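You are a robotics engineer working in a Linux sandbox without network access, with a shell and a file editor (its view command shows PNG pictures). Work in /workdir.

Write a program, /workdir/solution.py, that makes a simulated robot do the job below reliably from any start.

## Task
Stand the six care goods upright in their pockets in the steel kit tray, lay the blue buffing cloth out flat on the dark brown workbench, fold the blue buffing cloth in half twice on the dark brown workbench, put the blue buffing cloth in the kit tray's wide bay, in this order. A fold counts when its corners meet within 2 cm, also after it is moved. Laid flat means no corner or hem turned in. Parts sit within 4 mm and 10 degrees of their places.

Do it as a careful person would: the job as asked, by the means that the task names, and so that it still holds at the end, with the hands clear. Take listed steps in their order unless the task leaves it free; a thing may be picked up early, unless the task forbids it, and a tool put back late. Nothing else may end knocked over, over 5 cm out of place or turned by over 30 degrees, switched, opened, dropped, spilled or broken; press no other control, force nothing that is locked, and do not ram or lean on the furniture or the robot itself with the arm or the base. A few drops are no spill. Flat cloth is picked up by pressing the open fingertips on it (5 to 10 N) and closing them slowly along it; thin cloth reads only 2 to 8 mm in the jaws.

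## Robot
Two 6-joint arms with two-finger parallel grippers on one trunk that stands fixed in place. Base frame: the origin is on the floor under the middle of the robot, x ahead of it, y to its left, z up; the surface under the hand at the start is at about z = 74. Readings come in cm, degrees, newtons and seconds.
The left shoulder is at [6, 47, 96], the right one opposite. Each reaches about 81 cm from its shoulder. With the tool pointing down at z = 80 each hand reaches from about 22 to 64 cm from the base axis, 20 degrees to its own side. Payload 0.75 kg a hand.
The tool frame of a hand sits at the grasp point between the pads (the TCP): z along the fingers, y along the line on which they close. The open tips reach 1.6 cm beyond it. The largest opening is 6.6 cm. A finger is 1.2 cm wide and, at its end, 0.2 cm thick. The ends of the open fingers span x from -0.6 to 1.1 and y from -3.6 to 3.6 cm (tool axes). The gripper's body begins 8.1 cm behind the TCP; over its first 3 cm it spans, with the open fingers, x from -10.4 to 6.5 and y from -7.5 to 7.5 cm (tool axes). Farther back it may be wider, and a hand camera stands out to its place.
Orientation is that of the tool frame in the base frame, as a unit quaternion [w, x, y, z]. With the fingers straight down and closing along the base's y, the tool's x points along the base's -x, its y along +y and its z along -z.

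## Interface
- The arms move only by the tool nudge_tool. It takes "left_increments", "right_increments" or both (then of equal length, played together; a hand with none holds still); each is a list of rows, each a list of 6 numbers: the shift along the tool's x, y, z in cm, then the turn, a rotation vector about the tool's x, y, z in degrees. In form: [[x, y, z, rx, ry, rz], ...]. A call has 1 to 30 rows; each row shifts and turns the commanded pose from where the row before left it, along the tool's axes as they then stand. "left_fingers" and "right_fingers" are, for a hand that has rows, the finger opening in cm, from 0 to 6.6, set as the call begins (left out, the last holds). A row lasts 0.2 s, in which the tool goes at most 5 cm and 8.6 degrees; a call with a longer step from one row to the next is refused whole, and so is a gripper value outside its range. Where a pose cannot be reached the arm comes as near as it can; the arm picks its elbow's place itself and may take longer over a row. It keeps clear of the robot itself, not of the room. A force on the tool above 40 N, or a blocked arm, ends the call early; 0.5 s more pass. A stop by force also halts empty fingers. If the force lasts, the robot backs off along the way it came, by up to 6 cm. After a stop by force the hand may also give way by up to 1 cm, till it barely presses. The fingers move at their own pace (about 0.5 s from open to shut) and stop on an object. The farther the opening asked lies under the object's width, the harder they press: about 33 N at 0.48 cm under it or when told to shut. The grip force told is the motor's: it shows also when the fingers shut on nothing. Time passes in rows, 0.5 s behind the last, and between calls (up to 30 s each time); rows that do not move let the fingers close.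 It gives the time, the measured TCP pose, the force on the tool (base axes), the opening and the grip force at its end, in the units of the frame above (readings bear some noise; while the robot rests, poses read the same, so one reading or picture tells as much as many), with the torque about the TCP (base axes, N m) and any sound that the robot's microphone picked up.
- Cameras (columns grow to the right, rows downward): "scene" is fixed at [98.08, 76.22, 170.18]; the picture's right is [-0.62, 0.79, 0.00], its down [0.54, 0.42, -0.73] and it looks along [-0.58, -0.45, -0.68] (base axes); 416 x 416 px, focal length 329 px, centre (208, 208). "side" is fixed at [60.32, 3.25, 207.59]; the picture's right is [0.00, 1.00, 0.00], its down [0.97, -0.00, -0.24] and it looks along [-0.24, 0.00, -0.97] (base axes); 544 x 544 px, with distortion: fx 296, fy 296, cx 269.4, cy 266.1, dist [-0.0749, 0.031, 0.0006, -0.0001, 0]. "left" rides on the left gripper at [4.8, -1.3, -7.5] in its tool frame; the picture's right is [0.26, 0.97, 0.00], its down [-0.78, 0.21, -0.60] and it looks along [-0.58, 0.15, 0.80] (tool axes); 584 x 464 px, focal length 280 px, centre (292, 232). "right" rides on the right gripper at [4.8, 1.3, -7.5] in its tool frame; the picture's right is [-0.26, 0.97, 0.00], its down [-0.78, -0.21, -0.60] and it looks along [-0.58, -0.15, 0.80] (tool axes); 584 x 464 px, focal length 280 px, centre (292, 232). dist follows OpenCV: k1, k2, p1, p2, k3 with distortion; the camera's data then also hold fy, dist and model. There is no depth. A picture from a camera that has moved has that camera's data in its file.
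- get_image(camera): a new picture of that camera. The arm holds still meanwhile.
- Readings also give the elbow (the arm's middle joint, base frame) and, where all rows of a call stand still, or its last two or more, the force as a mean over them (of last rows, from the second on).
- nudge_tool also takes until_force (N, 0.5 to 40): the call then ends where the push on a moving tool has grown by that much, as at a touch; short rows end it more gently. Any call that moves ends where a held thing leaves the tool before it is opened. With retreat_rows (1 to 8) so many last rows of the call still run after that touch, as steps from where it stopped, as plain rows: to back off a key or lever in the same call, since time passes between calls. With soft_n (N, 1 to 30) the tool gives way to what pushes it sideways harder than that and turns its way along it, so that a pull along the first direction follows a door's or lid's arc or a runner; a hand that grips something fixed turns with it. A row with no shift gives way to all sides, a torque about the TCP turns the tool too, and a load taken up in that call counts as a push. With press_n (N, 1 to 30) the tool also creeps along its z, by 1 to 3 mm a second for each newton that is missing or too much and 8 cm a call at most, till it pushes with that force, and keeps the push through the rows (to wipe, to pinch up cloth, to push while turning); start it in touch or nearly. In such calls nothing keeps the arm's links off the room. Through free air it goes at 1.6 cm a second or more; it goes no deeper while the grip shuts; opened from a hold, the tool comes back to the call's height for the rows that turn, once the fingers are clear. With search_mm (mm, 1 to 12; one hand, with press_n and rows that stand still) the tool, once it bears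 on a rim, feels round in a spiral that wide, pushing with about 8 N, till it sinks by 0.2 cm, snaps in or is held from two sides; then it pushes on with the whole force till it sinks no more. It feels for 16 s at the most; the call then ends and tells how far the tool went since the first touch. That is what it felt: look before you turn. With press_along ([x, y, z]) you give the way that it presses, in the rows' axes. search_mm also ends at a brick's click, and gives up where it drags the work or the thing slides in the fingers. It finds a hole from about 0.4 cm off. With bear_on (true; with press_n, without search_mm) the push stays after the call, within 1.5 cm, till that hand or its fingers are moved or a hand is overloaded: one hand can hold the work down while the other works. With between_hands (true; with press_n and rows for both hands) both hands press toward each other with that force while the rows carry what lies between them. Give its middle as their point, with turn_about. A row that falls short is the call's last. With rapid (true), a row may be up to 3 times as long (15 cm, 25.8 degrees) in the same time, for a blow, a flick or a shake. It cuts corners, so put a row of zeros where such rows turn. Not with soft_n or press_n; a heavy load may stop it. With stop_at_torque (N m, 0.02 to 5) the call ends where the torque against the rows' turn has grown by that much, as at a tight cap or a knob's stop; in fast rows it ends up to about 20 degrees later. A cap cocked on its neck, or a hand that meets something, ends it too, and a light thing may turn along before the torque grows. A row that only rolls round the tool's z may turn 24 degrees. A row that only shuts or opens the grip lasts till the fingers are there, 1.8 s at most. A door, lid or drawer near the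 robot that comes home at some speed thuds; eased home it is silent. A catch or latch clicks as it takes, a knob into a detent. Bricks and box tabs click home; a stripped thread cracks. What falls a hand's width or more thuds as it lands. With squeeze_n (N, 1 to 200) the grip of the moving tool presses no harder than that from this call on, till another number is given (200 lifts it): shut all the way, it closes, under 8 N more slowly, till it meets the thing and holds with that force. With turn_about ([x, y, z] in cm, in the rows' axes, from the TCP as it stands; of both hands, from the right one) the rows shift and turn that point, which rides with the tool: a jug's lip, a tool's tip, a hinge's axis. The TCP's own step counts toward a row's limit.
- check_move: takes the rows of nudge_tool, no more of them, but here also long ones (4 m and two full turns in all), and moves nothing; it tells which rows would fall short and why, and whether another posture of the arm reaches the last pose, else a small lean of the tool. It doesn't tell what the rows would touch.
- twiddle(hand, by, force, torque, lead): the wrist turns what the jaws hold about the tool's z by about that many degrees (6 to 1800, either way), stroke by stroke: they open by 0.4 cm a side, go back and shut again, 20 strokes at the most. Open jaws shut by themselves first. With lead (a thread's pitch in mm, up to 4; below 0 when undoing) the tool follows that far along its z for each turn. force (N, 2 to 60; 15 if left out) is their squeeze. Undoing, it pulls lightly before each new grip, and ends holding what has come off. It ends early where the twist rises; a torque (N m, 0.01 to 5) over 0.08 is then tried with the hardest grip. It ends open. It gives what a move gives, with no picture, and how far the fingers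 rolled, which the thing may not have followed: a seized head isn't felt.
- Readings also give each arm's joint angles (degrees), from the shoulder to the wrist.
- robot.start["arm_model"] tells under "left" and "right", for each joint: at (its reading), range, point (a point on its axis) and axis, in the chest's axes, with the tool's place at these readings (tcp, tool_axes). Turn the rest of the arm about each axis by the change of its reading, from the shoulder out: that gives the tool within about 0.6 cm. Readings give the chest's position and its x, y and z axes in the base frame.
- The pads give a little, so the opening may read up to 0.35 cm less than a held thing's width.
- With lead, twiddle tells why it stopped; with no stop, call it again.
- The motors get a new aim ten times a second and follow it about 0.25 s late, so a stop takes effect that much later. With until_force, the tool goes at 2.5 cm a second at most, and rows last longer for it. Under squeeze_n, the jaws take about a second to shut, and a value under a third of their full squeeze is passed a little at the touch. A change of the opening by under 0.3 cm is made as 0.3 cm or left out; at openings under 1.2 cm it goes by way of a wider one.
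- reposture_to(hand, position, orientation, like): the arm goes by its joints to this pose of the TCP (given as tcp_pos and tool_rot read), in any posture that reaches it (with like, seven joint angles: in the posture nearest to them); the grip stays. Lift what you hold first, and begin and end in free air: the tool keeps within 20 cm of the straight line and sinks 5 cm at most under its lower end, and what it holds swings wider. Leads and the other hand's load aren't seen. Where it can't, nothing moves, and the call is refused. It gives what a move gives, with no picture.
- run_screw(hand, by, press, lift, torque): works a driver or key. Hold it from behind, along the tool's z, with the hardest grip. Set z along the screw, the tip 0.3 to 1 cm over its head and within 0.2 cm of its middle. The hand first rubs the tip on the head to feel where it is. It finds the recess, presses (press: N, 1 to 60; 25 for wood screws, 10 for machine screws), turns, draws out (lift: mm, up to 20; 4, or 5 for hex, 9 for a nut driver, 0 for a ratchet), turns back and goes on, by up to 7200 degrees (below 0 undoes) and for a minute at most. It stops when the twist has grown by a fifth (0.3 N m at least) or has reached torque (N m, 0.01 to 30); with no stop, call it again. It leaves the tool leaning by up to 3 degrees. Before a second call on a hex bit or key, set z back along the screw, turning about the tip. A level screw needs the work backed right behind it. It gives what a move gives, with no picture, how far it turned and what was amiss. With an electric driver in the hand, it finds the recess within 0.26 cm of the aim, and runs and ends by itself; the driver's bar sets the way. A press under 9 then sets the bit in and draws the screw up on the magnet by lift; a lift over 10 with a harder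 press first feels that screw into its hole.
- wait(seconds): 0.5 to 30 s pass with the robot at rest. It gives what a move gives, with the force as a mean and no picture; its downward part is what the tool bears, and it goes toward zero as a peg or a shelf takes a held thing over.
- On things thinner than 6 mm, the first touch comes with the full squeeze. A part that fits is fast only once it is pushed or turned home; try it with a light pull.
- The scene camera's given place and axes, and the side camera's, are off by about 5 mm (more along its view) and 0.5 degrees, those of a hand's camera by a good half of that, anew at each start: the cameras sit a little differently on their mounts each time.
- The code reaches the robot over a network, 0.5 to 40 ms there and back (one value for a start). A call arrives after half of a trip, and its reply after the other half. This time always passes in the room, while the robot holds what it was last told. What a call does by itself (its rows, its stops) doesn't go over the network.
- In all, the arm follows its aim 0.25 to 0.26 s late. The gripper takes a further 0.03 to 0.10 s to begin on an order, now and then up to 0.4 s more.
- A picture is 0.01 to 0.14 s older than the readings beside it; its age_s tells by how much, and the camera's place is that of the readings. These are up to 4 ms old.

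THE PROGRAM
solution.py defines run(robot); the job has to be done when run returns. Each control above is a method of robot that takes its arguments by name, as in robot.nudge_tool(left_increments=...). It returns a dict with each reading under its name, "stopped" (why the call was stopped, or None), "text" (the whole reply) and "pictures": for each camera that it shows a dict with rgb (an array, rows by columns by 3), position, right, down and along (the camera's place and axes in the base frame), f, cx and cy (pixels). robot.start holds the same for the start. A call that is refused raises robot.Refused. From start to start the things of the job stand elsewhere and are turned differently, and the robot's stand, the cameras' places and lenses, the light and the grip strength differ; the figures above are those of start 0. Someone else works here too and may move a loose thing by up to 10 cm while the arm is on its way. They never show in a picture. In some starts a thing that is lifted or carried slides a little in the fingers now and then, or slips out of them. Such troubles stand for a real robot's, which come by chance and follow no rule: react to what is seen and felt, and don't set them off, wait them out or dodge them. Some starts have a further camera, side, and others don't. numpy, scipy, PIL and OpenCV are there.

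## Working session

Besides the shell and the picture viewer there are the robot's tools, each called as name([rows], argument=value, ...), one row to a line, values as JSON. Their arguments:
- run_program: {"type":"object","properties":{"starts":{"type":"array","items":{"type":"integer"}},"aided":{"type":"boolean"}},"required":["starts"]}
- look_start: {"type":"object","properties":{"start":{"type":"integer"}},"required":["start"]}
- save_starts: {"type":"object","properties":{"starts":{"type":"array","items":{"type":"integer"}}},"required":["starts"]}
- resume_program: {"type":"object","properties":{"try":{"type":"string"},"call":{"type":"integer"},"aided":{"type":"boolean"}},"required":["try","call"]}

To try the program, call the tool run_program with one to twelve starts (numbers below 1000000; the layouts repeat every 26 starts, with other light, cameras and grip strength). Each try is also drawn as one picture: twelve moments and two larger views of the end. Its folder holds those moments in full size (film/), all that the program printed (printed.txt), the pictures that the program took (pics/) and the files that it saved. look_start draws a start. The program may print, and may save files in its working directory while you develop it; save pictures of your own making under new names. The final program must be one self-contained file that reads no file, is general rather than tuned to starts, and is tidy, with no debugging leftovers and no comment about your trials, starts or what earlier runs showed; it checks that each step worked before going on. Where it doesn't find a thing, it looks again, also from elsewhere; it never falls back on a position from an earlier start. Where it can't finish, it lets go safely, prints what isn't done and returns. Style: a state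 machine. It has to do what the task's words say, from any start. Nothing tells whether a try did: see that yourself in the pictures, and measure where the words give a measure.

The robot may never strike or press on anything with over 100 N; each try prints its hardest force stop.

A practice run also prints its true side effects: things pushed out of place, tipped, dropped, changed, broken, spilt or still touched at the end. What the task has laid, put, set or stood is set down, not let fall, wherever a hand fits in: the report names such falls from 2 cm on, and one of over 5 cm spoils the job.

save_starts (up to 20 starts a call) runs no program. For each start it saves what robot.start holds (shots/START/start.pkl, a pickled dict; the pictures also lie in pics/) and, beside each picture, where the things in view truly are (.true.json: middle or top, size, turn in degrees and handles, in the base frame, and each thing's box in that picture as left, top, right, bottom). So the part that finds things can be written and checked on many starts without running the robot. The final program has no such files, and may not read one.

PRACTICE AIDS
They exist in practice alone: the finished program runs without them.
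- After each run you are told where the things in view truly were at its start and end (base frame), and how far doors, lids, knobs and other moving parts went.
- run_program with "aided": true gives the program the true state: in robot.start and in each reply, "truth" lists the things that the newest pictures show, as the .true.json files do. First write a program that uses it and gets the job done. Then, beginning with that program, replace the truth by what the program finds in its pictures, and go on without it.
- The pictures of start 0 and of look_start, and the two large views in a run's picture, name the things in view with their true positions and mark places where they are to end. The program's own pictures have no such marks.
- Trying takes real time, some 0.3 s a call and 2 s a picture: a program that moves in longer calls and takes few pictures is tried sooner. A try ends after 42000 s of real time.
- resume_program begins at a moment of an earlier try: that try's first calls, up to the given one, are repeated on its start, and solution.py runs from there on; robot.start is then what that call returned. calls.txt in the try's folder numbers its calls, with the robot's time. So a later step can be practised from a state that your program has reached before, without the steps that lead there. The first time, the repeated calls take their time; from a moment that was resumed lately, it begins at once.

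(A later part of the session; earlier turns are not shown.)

View /workdir/v/a.jpg

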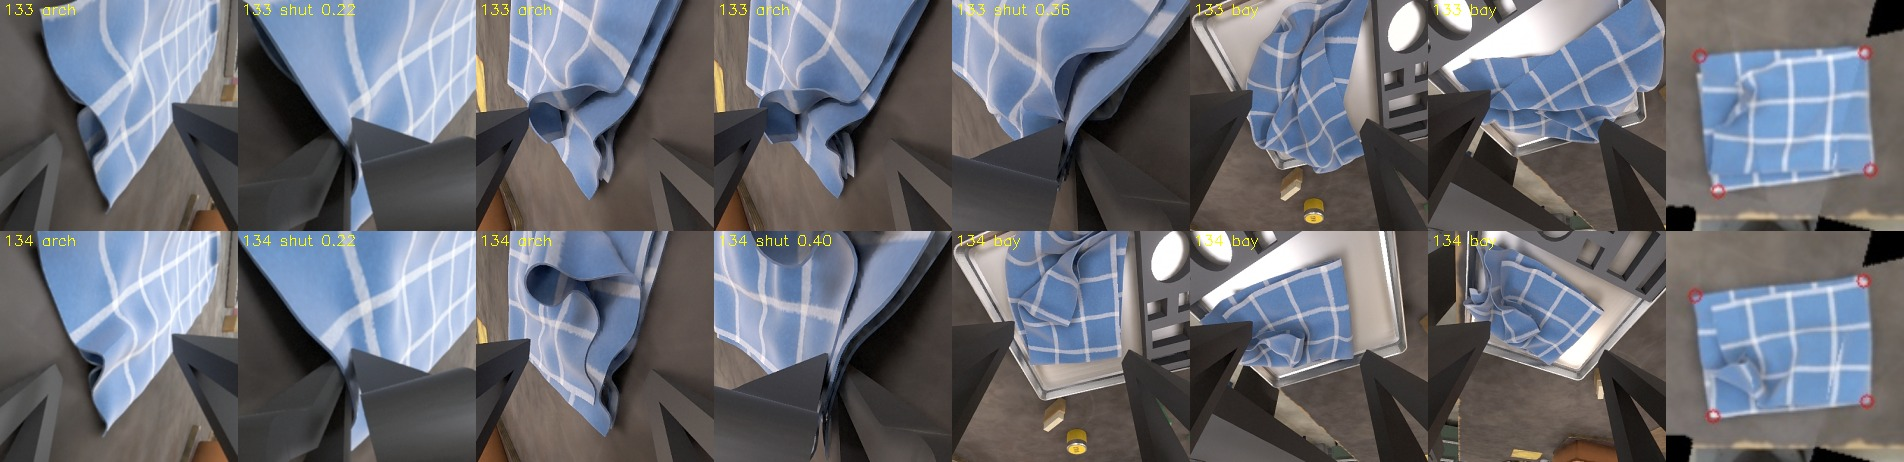

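```bash
cd /workdir && cat opts.txt && cat variants.txt && wc -l src/*.py && cat src/k_cloth.py
```

```text
goods=0,gate=0,once=1,real=900
ROLL=58.,GAPE=6.0,DEPTH=2.7,ANCHOR=1.0
ROLL=58.,GAPE=6.0,DEPTH=2.7,ANCHOR=0.   182 src/a_base.py
   192 src/b_cam.py
   370 src/c_arm.py
   289 src/d_tray.py
    36 src/dev.py
    86 src/dev2.py
   132 src/dev3.py
   224 src/e_goods.py
   351 src/f_plan.py
   157 src/g_sheet.py
   325 src/h_hold.py
   290 src/i_lay.py
   384 src/j_job.py
   275 src/k_cloth.py
  3293 total


class ClothJob(Machine):
    """Lays the cloth out flat, folds it twice and puts it in the tray's bay, looking at it after each step."""

    def __init__(self, job):
        super().__init__()
        self.job, self.body, self.world = job, job.body, job.world
        self.left, self.right = self.arms = job.body.arms
        self.hands = Hands(job.body)
        self.lookouts, self.sheet, self.done, self.holds = [], None, [], []
        self.expected = CLOTH_POINTS[::8, ::8][self.world.to_cloth[::8, ::8] < 2]
        self.open_side = self.open_end = np.zeros(3)

    # looking

    def find_lookouts(self):
        """Joints at which either hand looks down on the bench from high above, each with the view that it would have."""
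        self.body.set_fingers(self.arms, OPEN, squeeze_n=200)
        for arm in self.arms:
            blank = self.body.look(arm)
            for x, y, yaw, lean in itertools.product(range(26, 60, 8), range(-25, 66, 10), (0, -90), (0, 18)):
                q = arm.joints_for(Pose((x, y * arm.sign, 106), pointing_down(yaw * arm.sign, lean)), np.zeros(6))
                if q is not None:
                    view = copy.copy(blank)
                    view.pose = arm.camera_at(q)[0]
                    self.lookouts.append((arm, q, view))

    def survey(self, wanted):
        """Look from above until the wanted points and the cloth's whole outline are charted. Returns the views."""
        sheet, views = Sheet(self.world), []
        for _ in range(12):
            groups = [wanted] if sheet.outline is None else [wanted, sheet.outline[::8], sheet.unseen()[::4]]
            points = np.vstack(groups)
            lacking = lambda shown: over(1, shown / 0.013)
            before = lacking(on_chart(sheet.sharpness, points))
            gains = [over(before, lacking(sharpness(view, points))).sum() * (1 - norm(arm.tool.p - view.pose.p) / 200)
                     for arm, _, view in self.lookouts]
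            if max(gains) < (0.5 if len(sheet.unseen()) else 2 + 0.02 * len(wanted)):
                break
            arm, q, _ = self.lookouts[int(np.argmax(gains))]
            self.body.park(self.body.other(arm))
            self.body.rise(arm)
            self.body.travel(arm, q, fingers=OPEN)
            views.append(self.body.look(arm))
            sheet.add(views[-1])
        self.sheet = sheet
        return views

    def chart_bench(self):
        """Find the cloth, and where the bench has room for it."""
        if not self.lookouts:
            self.find_lookouts()
        self.job.locate_tray()
        wanted = box_points(np.arange(20, 74, 2.5), np.arange(-58, max(self.world.tray.p[1], 20) + 15 * self.attempts["search"], 2.5), (BENCH,))
        views = self.survey(wanted)
        if self.sheet.outline is None:
            if not self.attempt("search", 3):
                return None
            return self.chart_bench
        self.world.chart_rim(views)
        self.world.chart_room(views, self.sheet.mask > 0)
        return self.decide

    def inspect(self):
        self.survey(self.expected)
        return self.chart_bench if self.sheet.outline is None else self.decide

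    def lies_as(self, size, off, dent):
        """Whether the cloth fills a rectangle of about that size."""
        strays = self.sheet.strays(size)
        P('  shape', self.sheet.rectangle()[1], np.round(strays, 2))
        return strays[0] < off and strays[1] < dent

    def decide(self):
        """Go on from the last step whose result the bench shows."""
        self.expected = CLOTH_POINTS[::8, ::8][self.sheet.depth[::8, ::8] > -1]
        CLOTH('decide')
        SHOW(self)
        if self.lies_as(vec(WIDTH, LENGTH), 1.25, 1.2):
            self.done = ["flat"]
            return self.fold_once
        if self.done[-1:] == ["first fold"] and self.lies_as(vec(WIDTH / 2, LENGTH), 1.5, 1.5):
            return self.fold_again
        if self.done[-1:] == ["second fold"] and self.lies_as(vec(WIDTH / 2, LENGTH / 2), 1.8, 2.0):
            return self.stow
        folded_twice, self.done = len(self.done) > 2, []
        return self.pull if folded_twice else self.spread

    def expect(self, lay, depth, length):
        self.expected = lay.frame.apply(box_points(*[np.arange(-size / 2, size / 2, 2.0) for size in (depth, length)], (0,)))

    def make_room(self, state):
        """The hands cannot go on where the cloth lies: begin again with `state`, and shun that place."""
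        P('TROUBLE cramped', self.sheet.rectangle()[0].p)
        self.world.cramped.append(self.sheet.rectangle()[0].p)
        self.done = []
        return state

    # laying it flat

    def take(self, carry, marks, radius, on_line=False):
        """Pinch the cloth with each hand in turn, after a close look at it round a mark. Returns the carry as it is held."""
        pinches = {}
        order = sorted(zip(carry.pinches, marks), key=lambda pair: norm(pair[0].arm.tool.p - pair[0].point))
        self.body.park(self.body.other(order[0][0].arm))
        for pinch, mark in order:
            shift = self.hands.sight(self.sheet, pinch, mark, radius, on_line)
            pinches[pinch.arm] = self.hands.pinch(pinch.shifted(shift), (carry.middle if carry.behind is None else carry.behind) - pinch.point)
        return Carry([pinches[arm] for arm in carry.arms], carry.behind)

    def spread(self):
        """Take the cloth by a long hem if one shows, else by its far ends; stretch it and lay it down trailing."""
        if not self.attempt("spread", 24):
            return None
        world, sheet, hands = self.world, self.sheet, self.hands
        hems = long_hems(sheet) if sheet.area > 0.36 * LENGTH * WIDTH else []
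        P('SPREAD area %.0f' % sheet.area, [(round(d, 1), a[:2].round(), b[:2].round()) for d, a, b in hems[:3]])
        misled = self.holds[-1:] == ["hem"] and sheet.area < 0.75 * LENGTH * WIDTH
        hems = [entry for entry in hems[:3] if entry[0] < (3 if misled else 5)]
        heaped = self.holds[-1:] != ["corner"] and sheet.area < 0.3 * LENGTH * WIDTH
        if not hems and (misled or heaped or self.holds[-2:] == ["ends", "ends"]):
            return self.pull
        self.open_side = np.zeros(3)
        plan = next(filter(None, (plan_spreading(world, self.arms, sheet, ends, True) for _, *ends in hems)), None)
        hold = "hem" if plan else "ends"
        if hems and plan is None:
            self.make_room(None)
        plan = plan or plan_spreading(world, self.arms, sheet, far_ends(sheet), False)
        if plan is None:
            return self.make_room(self.pull)
        P(' plan', plan.ends[0][:2], plan.ends[1][:2], [(p.point[:2], round(p.yaw), p.lean) for p in plan.carry.pinches], 'lay', plan.lay.frame.p[:2], round(heading(plan.lay.frame.R[:, 0])), plan.lay.way, 'hang', plan.lay.hang, 'cost %.1f' % plan.lay.cost)
        carry = self.take(plan.carry, plan.ends, 6.0)
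        self.expect(plan.lay, plan.lay.hang + 2, plan.most + 3)
        hands.carry(carry, plan.lay.lifting(carry, plan.least))
        span = hands.stretch(carry, 1.2 if plan.most - plan.least < 10 else 2.2, plan.most)
        hands.carry(carry, [carry.station + vec(0, 0, 0, 0, span - carry.station[4])])
        self.body.wait(1.0)
        self.holds.append(hold)
        hands.carry(carry, plan.lay.lowering(carry, span)[:-1], 2.0)
        hands.iron(plan.lay.ironing(carry, span))
        hands.let_go(carry, 4.5)
        return self.inspect

    def pull(self):
        """Take the cloth by a corner and draw it out long on the open bench."""
        if not self.attempt("pull", 10):
            return None
        sheet, hands = self.sheet, self.hands
        middle = sheet.outline.mean(0)
        places = sorted(sheet.true_corners(), key=lambda place: (middle - place) @ (self.open_side + self.open_end))
        self.open_side = self.open_end = np.zeros(3)
        plan = plan_pulling(self.world, self.arms, sheet, places + far_ends(sheet) + [middle])
        if plan is None:
            raise Trouble("neither hand reaches the cloth")
        P('PULL', plan.ends, plan.carry.arms[0].side, plan.lay.frame.p[:2], round(heading(plan.lay.frame.R[:, 0])), plan.lay.way, 'spin %.0f cost %.1f' % (plan.lay.station(plan.carry, 0, 0, 0)[3], plan.lay.cost))
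        carry = self.take(plan.carry, plan.ends, 6.0)
        self.expect(plan.lay, 48, 24)
        hands.carry(carry, high_lifting(carry, plan.lay))
        self.holds.append("corner")
        hands.carry(carry, plan.lay.lowering(carry, 0)[:-1], 2.0)
        hands.iron(plan.lay.ironing(carry, 0))
        hands.let_go(carry, 4.5)
        return self.inspect

    # folding it and putting it away

    def fold_once(self):
        """Lift the cloth by the middles of its short hems, so that its halves hang together, and lay it down as a strip."""
        if not self.attempt("first fold", 8):
            return None
        plan = plan_first_fold(self.world, self.arms, self.sheet)
        if plan is None:
            return self.make_room(self.spread)
        middles, carry, lay = plan
        P('FOLD1', [(p.point[:2], round(p.yaw), p.lean) for p in carry.pinches], 'lay', lay.frame.p[:2], round(heading(lay.frame.R[:, 0])), lay.way, 'cost %.1f' % lay.cost)
        carry = self.take(carry, middles, 17.0, True)
        span = carry.station[4]
        self.expect(lay, WIDTH / 2 + 3, LENGTH + 3)
        self.hands.carry(carry, lay.lifting(carry, span))
        self.body.wait(1.0)
        self.hands.carry(carry, lay.lowering(carry, span), 2.0)
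        self.hands.let_go(carry, 3.0)
        self.done.append("first fold")
        self.open_side = -lay.way * lay.frame.R[:, 0]
        return self.inspect

    def grip_faces(self, grip, thickness):
        """Take a folded cloth by its faces, and check by the fingers' opening that no layer is left out."""
        self.body.park(self.body.other(grip.arm))
        grip = grip.shifted(self.hands.sight(self.sheet, grip.stroke, grip.corner, 6.0))
        self.hands.take_by_faces(grip)
        if not self.hands.holding(grip.arm, thickness):
            self.body.follow({grip.arm: grip.arm.line([grip.sliding_in()[-1]], 1.0, 3)}, grip.GAPE, free=False)
            self.body.move(grip.arm, [grip.lower_tip(-2.2, 1.2), grip.lying_over()[0]], 1.0, free=False)
            raise Trouble("the fingers do not hold all the layers")
        return grip

    def fold_again(self):
        """Take the strip's right end by its faces and turn it over onto the left end."""
        if not self.attempt("second fold", 12):
            return None
        body, sheet, arm = self.body, self.sheet, self.right
        frame = sheet.rectangle()[0]
        far = np.sign(frame.R[:, 0] @ self.open_side)
        side, corners = far * frame.R[:, 0], [sheet.corner(far, left)[0] for left in (-1, 1)]
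        grip = plan_second_fold(self.world, arm, corners, side)
        if grip is None:
            return self.make_room(self.spread)
        P('FOLD2', corners[0][:2], corners[1][:2], grip.facing, grip.askew, grip.stroke.lean)
        body.park(self.left)
        for q in itertools.islice(arm.viewpoints(corners[1], (20, 24, 28), 81), 1):
            body.travel(arm, q, 86, OPEN)
            shift = sheet.offset(body.look(arm), corners[1], 6.0)
            if shift is None:
                raise Trouble("the cloth does not lie as it was seen")
            corners[1] = corners[1] + shift
        grip = self.grip_faces(grip, 0.215)
        poses = folding_over(grip, corners[1])
        body.move(arm, poses, 2.0, free=False)
        body.follow({arm: arm.line([poses[-1].shifted(0.5 * UP)], 1.0, 2)}, 2.0, free=False)
        self.hands.taken_at.clear()
        body.move(arm, leaving(grip, poses[-1], grip.inward), 1.5, free=False)
        CLOTH('free', grip)
        self.done.append("second fold")
        self.open_end = grip.inward
        self.expected = self.expected[(self.expected - frame.p) @ grip.inward > -2]
        return self.inspect

    def stow(self):
        """Take the folded cloth by its faces near its open corner and lay it in the bay."""
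        if not self.attempt("stow", 10):
            return None
        body, sheet, world, arm = self.body, self.sheet, self.world, self.left
        self.job.locate_tray()
        frame, size = sheet.rectangle()
        far, left = np.sign(frame.R[:, 0] @ self.open_side), np.sign(frame.R[:, 1] @ self.open_end)
        plan = plan_stowing_cloth(world, arm, sheet.corner(far, left)[0], -left * frame.R[:, 1], far * frame.R[:, 0], size, V.get("inset", 5.8), V.get("slide", 2.6))
        if plan is None:
            return self.make_room(self.pull)
        P('STOW', plan[0].corner[:2], plan[0].facing, plan[0].askew, plan[0].stroke.lean, 'way', plan[1], size)
        grip = self.grip_faces(plan[0], 0.345)
        carrying, laying, withdrawing = stowing(world, grip, size, plan[1])
        body.move(arm, carrying, 2.5, free=False)
        body.wait(1.0)
        CLOTH('hang')
        body.move(arm, laying, 2.0, free=False)
        CLOTH('down')
        body.follow({arm: arm.line([laying[-1].shifted(0.5 * UP)], 1.0, 2)}, 2.0, free=False)
        self.hands.taken_at.clear()
        body.move(arm, withdrawing, 1.5, free=False)
        self.done.append("bay")
        return self.check_bay

    def check_bay(self):
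        self.job.locate_tray()
        CLOTH('FINAL')
        EXTRA(self, self.world.tray.apply((BAY, 0, FLOOR)))
        return None

    def recover(self, state, trouble):
        P('TROUBLE', state.__name__, trouble)
        return self.back_off if self.attempt("trouble", 20) else None

    def back_off(self):
        self.hands.put_back()
        return self.inspect


def run(robot):
    job = Job(robot)
    job.run(job.wake)
    cloth = ClothJob(job)
    cloth.run(cloth.chart_bench)
    job.finish()
```

```bash
cd /workdir && cat src/h_hold.py
```

```text
# ---------------------------------------------------------------- holding the cloth

FINGERTIP = vec(0.35, 0, TIP)
JOINT_SOFTNESS = vec(0.16, 0.16, 0.19, 0.5, 0.5, 0.5)
LEANS = np.arange(0.0, 72.0)
SPREAD, SWEEP = 4.0, 1.5


def tips_at(point, R):
    return Pose(point - R @ FINGERTIP, R)


def lean_needed(arm, point, R, axis, reach):
    """The least turn of the tool about `axis` through its tips that brings the wrist within `reach`."""
    back = R @ (arm.model.wrist - FINGERTIP)
    along, angles = axis * (axis @ back), np.radians(LEANS)[:, None]
    wrists = point + along + (back - along) * np.cos(angles) + np.cross(axis, back) * np.sin(angles)
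    wrists = arm.base_fault(arm.errors).local(wrists)
    bent = arm.model.posture(wrists)[:, 1] - arm.errors[1] < arm.model.limits[1, 1] - 2.5
    easy = bent & (np.linalg.norm(wrists - arm.shoulder, axis=1) < reach)
    return LEANS[easy.argmax() if easy.any() else -1]


def reaching(arm, point, R):
    """The tool with its tips at the point and axes R, leaning away from its shoulder as far as it has to."""
    axis = np.cross(unit(flat(point - arm.shoulder)), UP)
    return tips_at(point, turn(lean_needed(arm, point, R, axis, 57.0) * axis) @ R)


@functools.lru_cache(maxsize=None)
def gripper_tree():
    return spatial.cKDTree(gripper_cloud(SPREAD))


def arms_apart(joints):
    """The gap between the arms at the given joint angles."""
    if len(joints) < 2:
        return np.inf
    tools = [arm.tool_at(q) for arm, q in joints.items()]
    limbs = [np.linspace(tool.apply(arm.model.wrist), arm.model.chain(q + arm.errors[:6])[1][2], 7)
             for tool, (arm, q) in zip(tools, joints.items())]
    hands = gripper_tree().query(tools[0].local(tools[1].apply(gripper_cloud(SPREAD))))[0].min()
    forearms = [gripper_tree().query(tool.local(limb))[0].min() - 5.5 for tool, limb in zip(tools, limbs[::-1])]
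    return min(hands, *forearms, spatial.distance.cdist(*limbs).min() - 11)


def passage(world, joints, stages, room=0.3):
    """The arms' joints after they have gone from `joints` through stages of poses, or None if they cannot."""
    joints = dict(joints)
    for stage in stages:
        for arm, pose in zip(joints, stage):
            path = arm.line([pose], 3.0, seed=joints[arm])
            if path is None or any(q[4] < 10 or abs(q[5]) > 172 for q in path):
                WHY['joints ' + arm.side] += 1
                return None
            if world.gaps(pose.apply(gripper_cloud(3.0)))[1:].min() < room:
                WHY['room %s %s' % (arm.side, 'walls foam plate bin rags t t t t t t t'.split()[world.gaps(pose.apply(gripper_cloud(3.0)))[1:].argmin()])] += 1
                return None
            joints[arm] = path[-1]
        if arms_apart(joints) < 1.5:
            WHY['apart'] += 1
            return None
    return joints


class Pinch:
    """How a hand sets its open fingertips on the cloth round a point, with its camera facing `yaw`.

    It leans about the line of its fingertips as far as reach and room ask; `joints` is None where no lean will do."""

    def __init__(self, world, arm, point, yaw, eye_distance=18.0):
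        self.world, self.arm, self.point, self.yaw, self.eye_distance = world, arm, on_bench(point), yaw, eye_distance
        self.level, ahead = pointing_down(yaw), direction(yaw)
        axis = np.cross(ahead * np.sign(ahead @ (self.point - arm.shoulder)), UP)
        least, self.joints = lean_needed(arm, self.point, self.level, axis, 57.5), None
        for self.lean in [lean for lean in (least, least + 10, least + 20, least + 30) if lean <= 48] + [-12, -24] * int(least == 0):
            R = turn(self.lean * axis) @ self.level
            edge = vec(0.5 * np.clip(-R[2, 0] / 0.15, -1, 1), 0, 0)
            self.tool = Pose(self.point + 0.2 * UP - R @ (FINGERTIP + edge), R)
            self.gap = min(world.gaps(self.tool.apply(gripper_cloud(SPREAD)))[1:].min(), self.tool.apply(GRIPPER[-8:])[:, 2].min() - BENCH - 0.8)
            self.joints = arm.joints_for(self.tool, np.zeros(6)) if self.gap > 0.8 else None
            if self.joints is not None:
                break

    def shifted(self, shift):
        return Pinch(self.world, self.arm, self.point + shift, self.yaw, self.eye_distance)

    def sideways(self, way):
        """The direction in which the fingers close, as far as it goes that way."""
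        closing = self.level[:, 1]
        return closing * np.clip(1.5 * closing @ unit(way), -1, 1)

    def pressing(self, force):
        """Joints at which the fingertips bear down with about that force."""
        return self.joints - 0.46 * force * JOINT_SOFTNESS * self.arm.model.jacobian(self.joints)[1][2]

    def lookout_joints(self):
        """Joints above the pinch at which the camera looks at its place, or None."""
        tool = Pose(self.point - self.tool.R @ self.arm.mount.apply(self.eye_distance * unit((0, -0.4, 1))), self.tool.R)
        for height in (8, 11, 14):
            tool = tool.shifted(over(BENCH + height, tool.apply(FINGERTIP)[2]) * UP)
            if self.world.gaps(tool.apply(gripper_cloud(OPEN))).min() > 1.0:
                return self.arm.joints_for(tool, self.joints)
        return None

    def cost(self):
        """How awkward the pinch is; infinite where the hand does not reach or fit, with some reach to spare."""
        if self.joints is None or abs(self.joints[5]) > 165 or self.joints[4] < 12 or self.lookout_joints is None \
                or self.shifted(1.8 * unit(flat(self.point - self.arm.shoulder))).joints is None:
            return np.inf
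        return (self.lean / 25) ** 2 + 0.6 * over(2.5, self.gap) + over(abs(self.joints[5]), 90) / 60


class Carry:
    """One or two hands that carry the cloth together, to stations: their middle's x, y and z, their turn and their span.

    A single hand leads the cloth away from a point `behind` it."""

    def __init__(self, pinches, behind=None):
        self.pinches, self.arms = pinches, [pinch.arm for pinch in pinches]
        self.behind = behind
        self.middle = np.mean([pinch.point for pinch in pinches], axis=0)
        self.line = pinches[0].point - (pinches[-1].point if behind is None else behind)
        self.station = vec(*self.middle[:2], BENCH + 2.2, 0, norm(pinches[0].point - pinches[-1].point))

    def tips(self, station):
        return [station[:3] + about_z(station[3]) @ unit(pinch.point - self.middle) * station[4] / 2 for pinch in self.pinches]

    def stages(self, stations, step=4.0):
        """The tools' poses on the way through the stations."""
        fine = [self.station]
        for end in stations:
            change = np.abs(end - fine[-1])
            fine += list(np.linspace(fine[-1], end, int(max(norm(change[:3]), change[3] / 3, change[4] / 2) / step) + 2)[1:])
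        return [[reaching(pinch.arm, tip, about_z(station[3]) @ pinch.level) for pinch, tip in zip(self.pinches, self.tips(station))]
                for station in fine[1:]]

    def passable(self, world, stations):
        return passage(world, {pinch.arm: pinch.joints for pinch in self.pinches}, self.stages(stations, 6.0)) is not None


class FaceGrip:
    """How a hand takes all the layers of a folded cloth at an open corner, `inset` from its `side`.

    A stroke raises the end into an arch. The hand then lies over, slides its lower finger in under the arch and shuts."""

    ROLL, GAPE, DEPTH, ANCHOR, ARCH = 50.0, 4.2, 2.1, 0.0, 3.3

    def __init__(self, world, arm, corner, inward, side, inset, slide, facing, askew):
        self.world, self.arm, self.corner, self.inward, self.side, self.inset = world, arm, corner, inward, side, inset
        self.slide, self.facing, self.askew = slide, facing, askew
        self.hem = corner - inset * side
        self.stroke = Pinch(world, arm, self.hem + 1.4 * inward - self.ANCHOR * side, heading(inward), 20.0)
        self.level = pointing_down(heading(inward) + askew + facing)
        self.axis = np.cross(about_z(askew) @ inward, UP)

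    def shifted(self, shift):
        return FaceGrip(self.world, self.arm, self.corner + shift, self.inward, self.side, self.inset, self.slide, self.facing, self.askew)

    def pose(self, point, roll, spin=0.0):
        """The tool with its tips at a point, lying over by `roll` and turned about the vertical by `spin`."""
        return reaching(self.arm, point, about_z(spin) @ turn(roll * self.axis) @ self.level)

    def lower_tip(self, depth, height, slid=0.0, shut=False):
        """The tool lying over with its lower fingertip so far inside the hem, above the bench and on toward the corner."""
        R = turn((48 if shut else self.ROLL) * self.axis) @ self.level
        tip = self.hem + depth * about_z(self.askew) @ self.inward + height * UP + slid * self.side
        return Pose(tip - R @ (FINGERTIP + vec(0, 0 if shut else -np.sign(R[2, 1]) * self.GAPE / 2, 0)), R)

    def tip_of(self, tool):
        """How far inside the hem and above the bench the open tool's lower fingertip is."""
        tip = tool.apply(FINGERTIP + vec(0, -np.sign(tool.R[2, 1]) * self.GAPE / 2, 0)) - self.hem
        return vec(tip @ about_z(self.askew) @ self.inward, tip[2])

    def lying_over(self):
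        turned = reaching(self.arm, self.hem - 3 * self.inward + 5 * UP, turn(0.5 * self.ROLL * self.axis) @ self.level)
        return [turned, self.lower_tip(-2.2, 1.5), self.lower_tip(-1.6, 0.5)]

    def sliding_in(self):
        return [self.lower_tip(-1.1, -0.1), self.lower_tip(self.DEPTH, 0.5), self.lower_tip(self.DEPTH, 0.5, self.slide)]

    def shut(self):
        return self.lower_tip(self.DEPTH, 1.2, self.slide, True)

    def joints_when_shut(self):
        """The joints at the end of the grip, or None if the hand does not reach or fit on the way there."""
        if not np.isfinite(self.stroke.cost):
            WHY['stroke ' + self.arm.side] += 1
            return None
        poses = [self.stroke.tool.shifted(3 * UP), *self.lying_over(), *self.sliding_in(), self.shut()]
        return passage(self.world, {self.arm: self.stroke.joints}, [[pose] for pose in poses], 1.0)


class Hands:
    """What the hands do with the cloth."""

    def __init__(self, body):
        self.body = body
        self.taken_at = {}

    def sight(self, sheet, pinch, point, radius, on_line=False):
        """Bring the open hand above a pinch. Returns how far from its charted place the hand sees the cloth round a point."""
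        body, arm = self.body, pinch.arm
        body.rise(arm, 82)
        body.travel(arm, pinch.lookout_joints, 86, OPEN)
        view = body.look(arm)
        shift = sheet.offset(view, point, radius)
        if shift is None:
            raise Trouble("the cloth does not lie as it was seen")
        return shift + white_line(view, pinch.point + shift, unit(pinch.point - point)) if on_line else shift

    def press(self, pinch, opening, force):
        body, arm = self.body, pinch.arm
        if pinch.joints is None:
            raise Trouble("the %s hand does not reach the cloth" % arm.side)
        body.move(arm, [pinch.tool.shifted(4 * UP), pinch.tool.shifted(1.2 * UP)], 2.5, opening)
        body.settle([arm], 0.22)
        self.slide([pinch], None, force)
        P('  pressed', arm.side, 'lean', pinch.lean, (arm.tool.p - pinch.tool.p).round(1), 'F', arm.force[2])

    def slide(self, pinches, opening, force):
        """Set the fingers' opening while the hands go on to pinches close by, bearing down."""
        paths = {pinch.arm: np.linspace(pinch.arm.goal, pinch.pressing(force), 5)[1:] for pinch in pinches}
        self.body.follow(paths, opening, free=False, squeeze_n=60)

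    def pinch(self, pinch, inward):
        """Press the open fingertips on the cloth, draw the outer one to the inner one and lift a little. Returns the pinch then."""
        body, arm = self.body, pinch.arm
        shut = pinch.shifted(pinch.sideways(inward) * SPREAD / 2)
        shut = pinch if shut.joints is None else shut
        for force in (7, 9):
            self.press(pinch, SPREAD, force)
            self.taken_at[arm] = shut.tool
            with contextlib.suppress(Slip):
                self.slide([shut], 0.0, force)
            with contextlib.suppress(Slip):
                body.move(arm, [shut.tool.shifted(2 * UP)], 1.0, 0.0, free=False)
            P('  pinched', arm.side, arm.opening)
            if self.holding(arm):
                return shut
        raise Trouble("the %s hand does not get hold of the cloth" % arm.side)

    def take_by_faces(self, grip):
        """Arch the end, feel for the bench, slide a finger along it under the arch, and shut."""
        body, arm = self.body, grip.arm
        self.press(grip.stroke, OPEN, 5.5)
        gathered = grip.stroke.shifted(grip.ANCHOR * grip.side)
        body.follow({arm: np.linspace(arm.goal, gathered.pressing(5.5), 3)[1:]}, grip.ARCH, free=False, squeeze_n=200)
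        body.move(arm, [gathered.tool.shifted(1.3 * UP)], 1.0, grip.ARCH + 0.5, free=False)
        body.move(arm, [gathered.tool.shifted(3.5 * UP)], 1.5, OPEN, free=False)
        body.move(arm, grip.lying_over(), 2.5, grip.GAPE)
        body.settle([arm], 0.2)
        CLOTH('arch', grip)
        body.move(arm, [grip.lower_tip(-1.4, -0.8)], 0.4, free=False)
        floor = grip.tip_of(arm.tool)[1]
        P('  touch', grip.tip_of(arm.tool), arm.force)
        body.move(arm, [grip.lower_tip(-1.2, floor - 0.25), grip.lower_tip(grip.DEPTH - 1.1, floor - 0.25)], 0.5, free=False)
        P('  slid', grip.tip_of(arm.tool), arm.force)
        lag = np.clip(grip.DEPTH - 1.1 - grip.tip_of(arm.tool)[0], 0, 1.2)
        body.move(arm, [grip.lower_tip(grip.DEPTH - 1.1 + lag, floor - 0.1), grip.lower_tip(grip.DEPTH + lag / 2, floor + 0.6),
                        grip.lower_tip(grip.DEPTH + lag / 2, floor + 0.6, grip.slide)], 0.5, free=False)
        P('  in', grip.tip_of(arm.tool))
        body.follow({arm: arm.line([grip.shut()], 1.0, 3)}, 0.0, free=False)
        self.taken_at[arm] = grip.shut()
        CLOTH('shut %.2f' % arm.opening, grip)

    def holding(self, arm, least=0.08):
        return arm in self.taken_at and least < arm.opening < 2.0

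    def carry(self, carry, stations, step=2.5):
        self.body.move_both(dict(zip(carry.arms, zip(*carry.stages(stations)))), step, free=False)
        carry.station = stations[-1]
        if not all(self.holding(arm) for arm in carry.arms):
            raise Trouble("the cloth has left the fingers")

    def stretch(self, carry, step, most):
        """Part the hands until the cloth between them holds them back; returns their span then."""
        while True:
            span = norm(np.subtract(*[arm.tool.apply(FINGERTIP) for arm in carry.arms]))
            P('  span %.1f lag %.2f' % (span, carry.station[4] - span))
            if carry.station[4] - span > 0.75 or carry.station[4] + step > most:
                return span
            self.carry(carry, [carry.station + vec(0, 0, 0, 0, step)])

    def iron(self, strokes):
        """Land the fingertips and part them under pressure, so that the pinched pleats lie flat again."""
        fitting = [all(pinch.joints is not None for pinch in stroke) for stroke in strokes]
        P('  iron', fitting)
        self.body.move_both({landed.arm: [reaching(landed.arm, landed.point + 1.2 * UP, landed.level) if not fits
                                          else landed.tool.shifted(0.4 * UP)] for (landed, _), fits in zip(strokes, fitting)}, 1.5, free=False)
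        for pinches, opening in zip(zip(*itertools.compress(strokes, fitting)), (None, SPREAD + 0.4)):
            self.slide(pinches, opening, 4)

    def let_go(self, carry, opening):
        """Open the fingers and draw them up and away."""
        self.body.set_fingers(carry.arms, opening)
        self.taken_at.clear()
        paths = {}
        for arm, tip in zip(carry.arms, carry.tips(carry.station)):
            tool, away = arm.tool_at(arm.goal), unit(flat(arm.shoulder - tip))
            paths[arm] = [tool.shifted(3 * UP + away), tool.shifted(10 * UP + 5 * away)]
        self.body.move_both(paths, 1.5, free=False)

    def put_back(self):
        """Lower what the hands hold to where they took it, let go, and rise."""
        body = self.body
        tools = {arm: tool for arm, tool in self.taken_at.items() if self.holding(arm, 0.02)}
        if tools:
            above = lambda arm: tools[arm].shifted(max(arm.tool.p[2] - tools[arm].p[2], 2) * UP)
            far = [arm for arm in tools if norm(flat(arm.tool.p - tools[arm].p)) > 8]
            if far and len(tools) == 1:
                body.rise(far[0], BENCH + 29)
            for stage in (above, lambda arm: tools[arm].shifted(0.8 * UP)):
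                goals = {arm: arm.joints_for(stage(arm), np.zeros(6)) for arm in tools}
                if all(q is not None for q in goals.values()):
                    count = max(len(arm.sweep(q)) for arm, q in goals.items())
                    body.follow({arm: np.linspace(arm.goal, q, 2 * count + 1)[1:] for arm, q in goals.items()}, free=False)
        body.set_fingers(body.arms, SPREAD, squeeze_n=200)
        self.taken_at.clear()
        for arm in body.arms:
            body.rise(arm)
```

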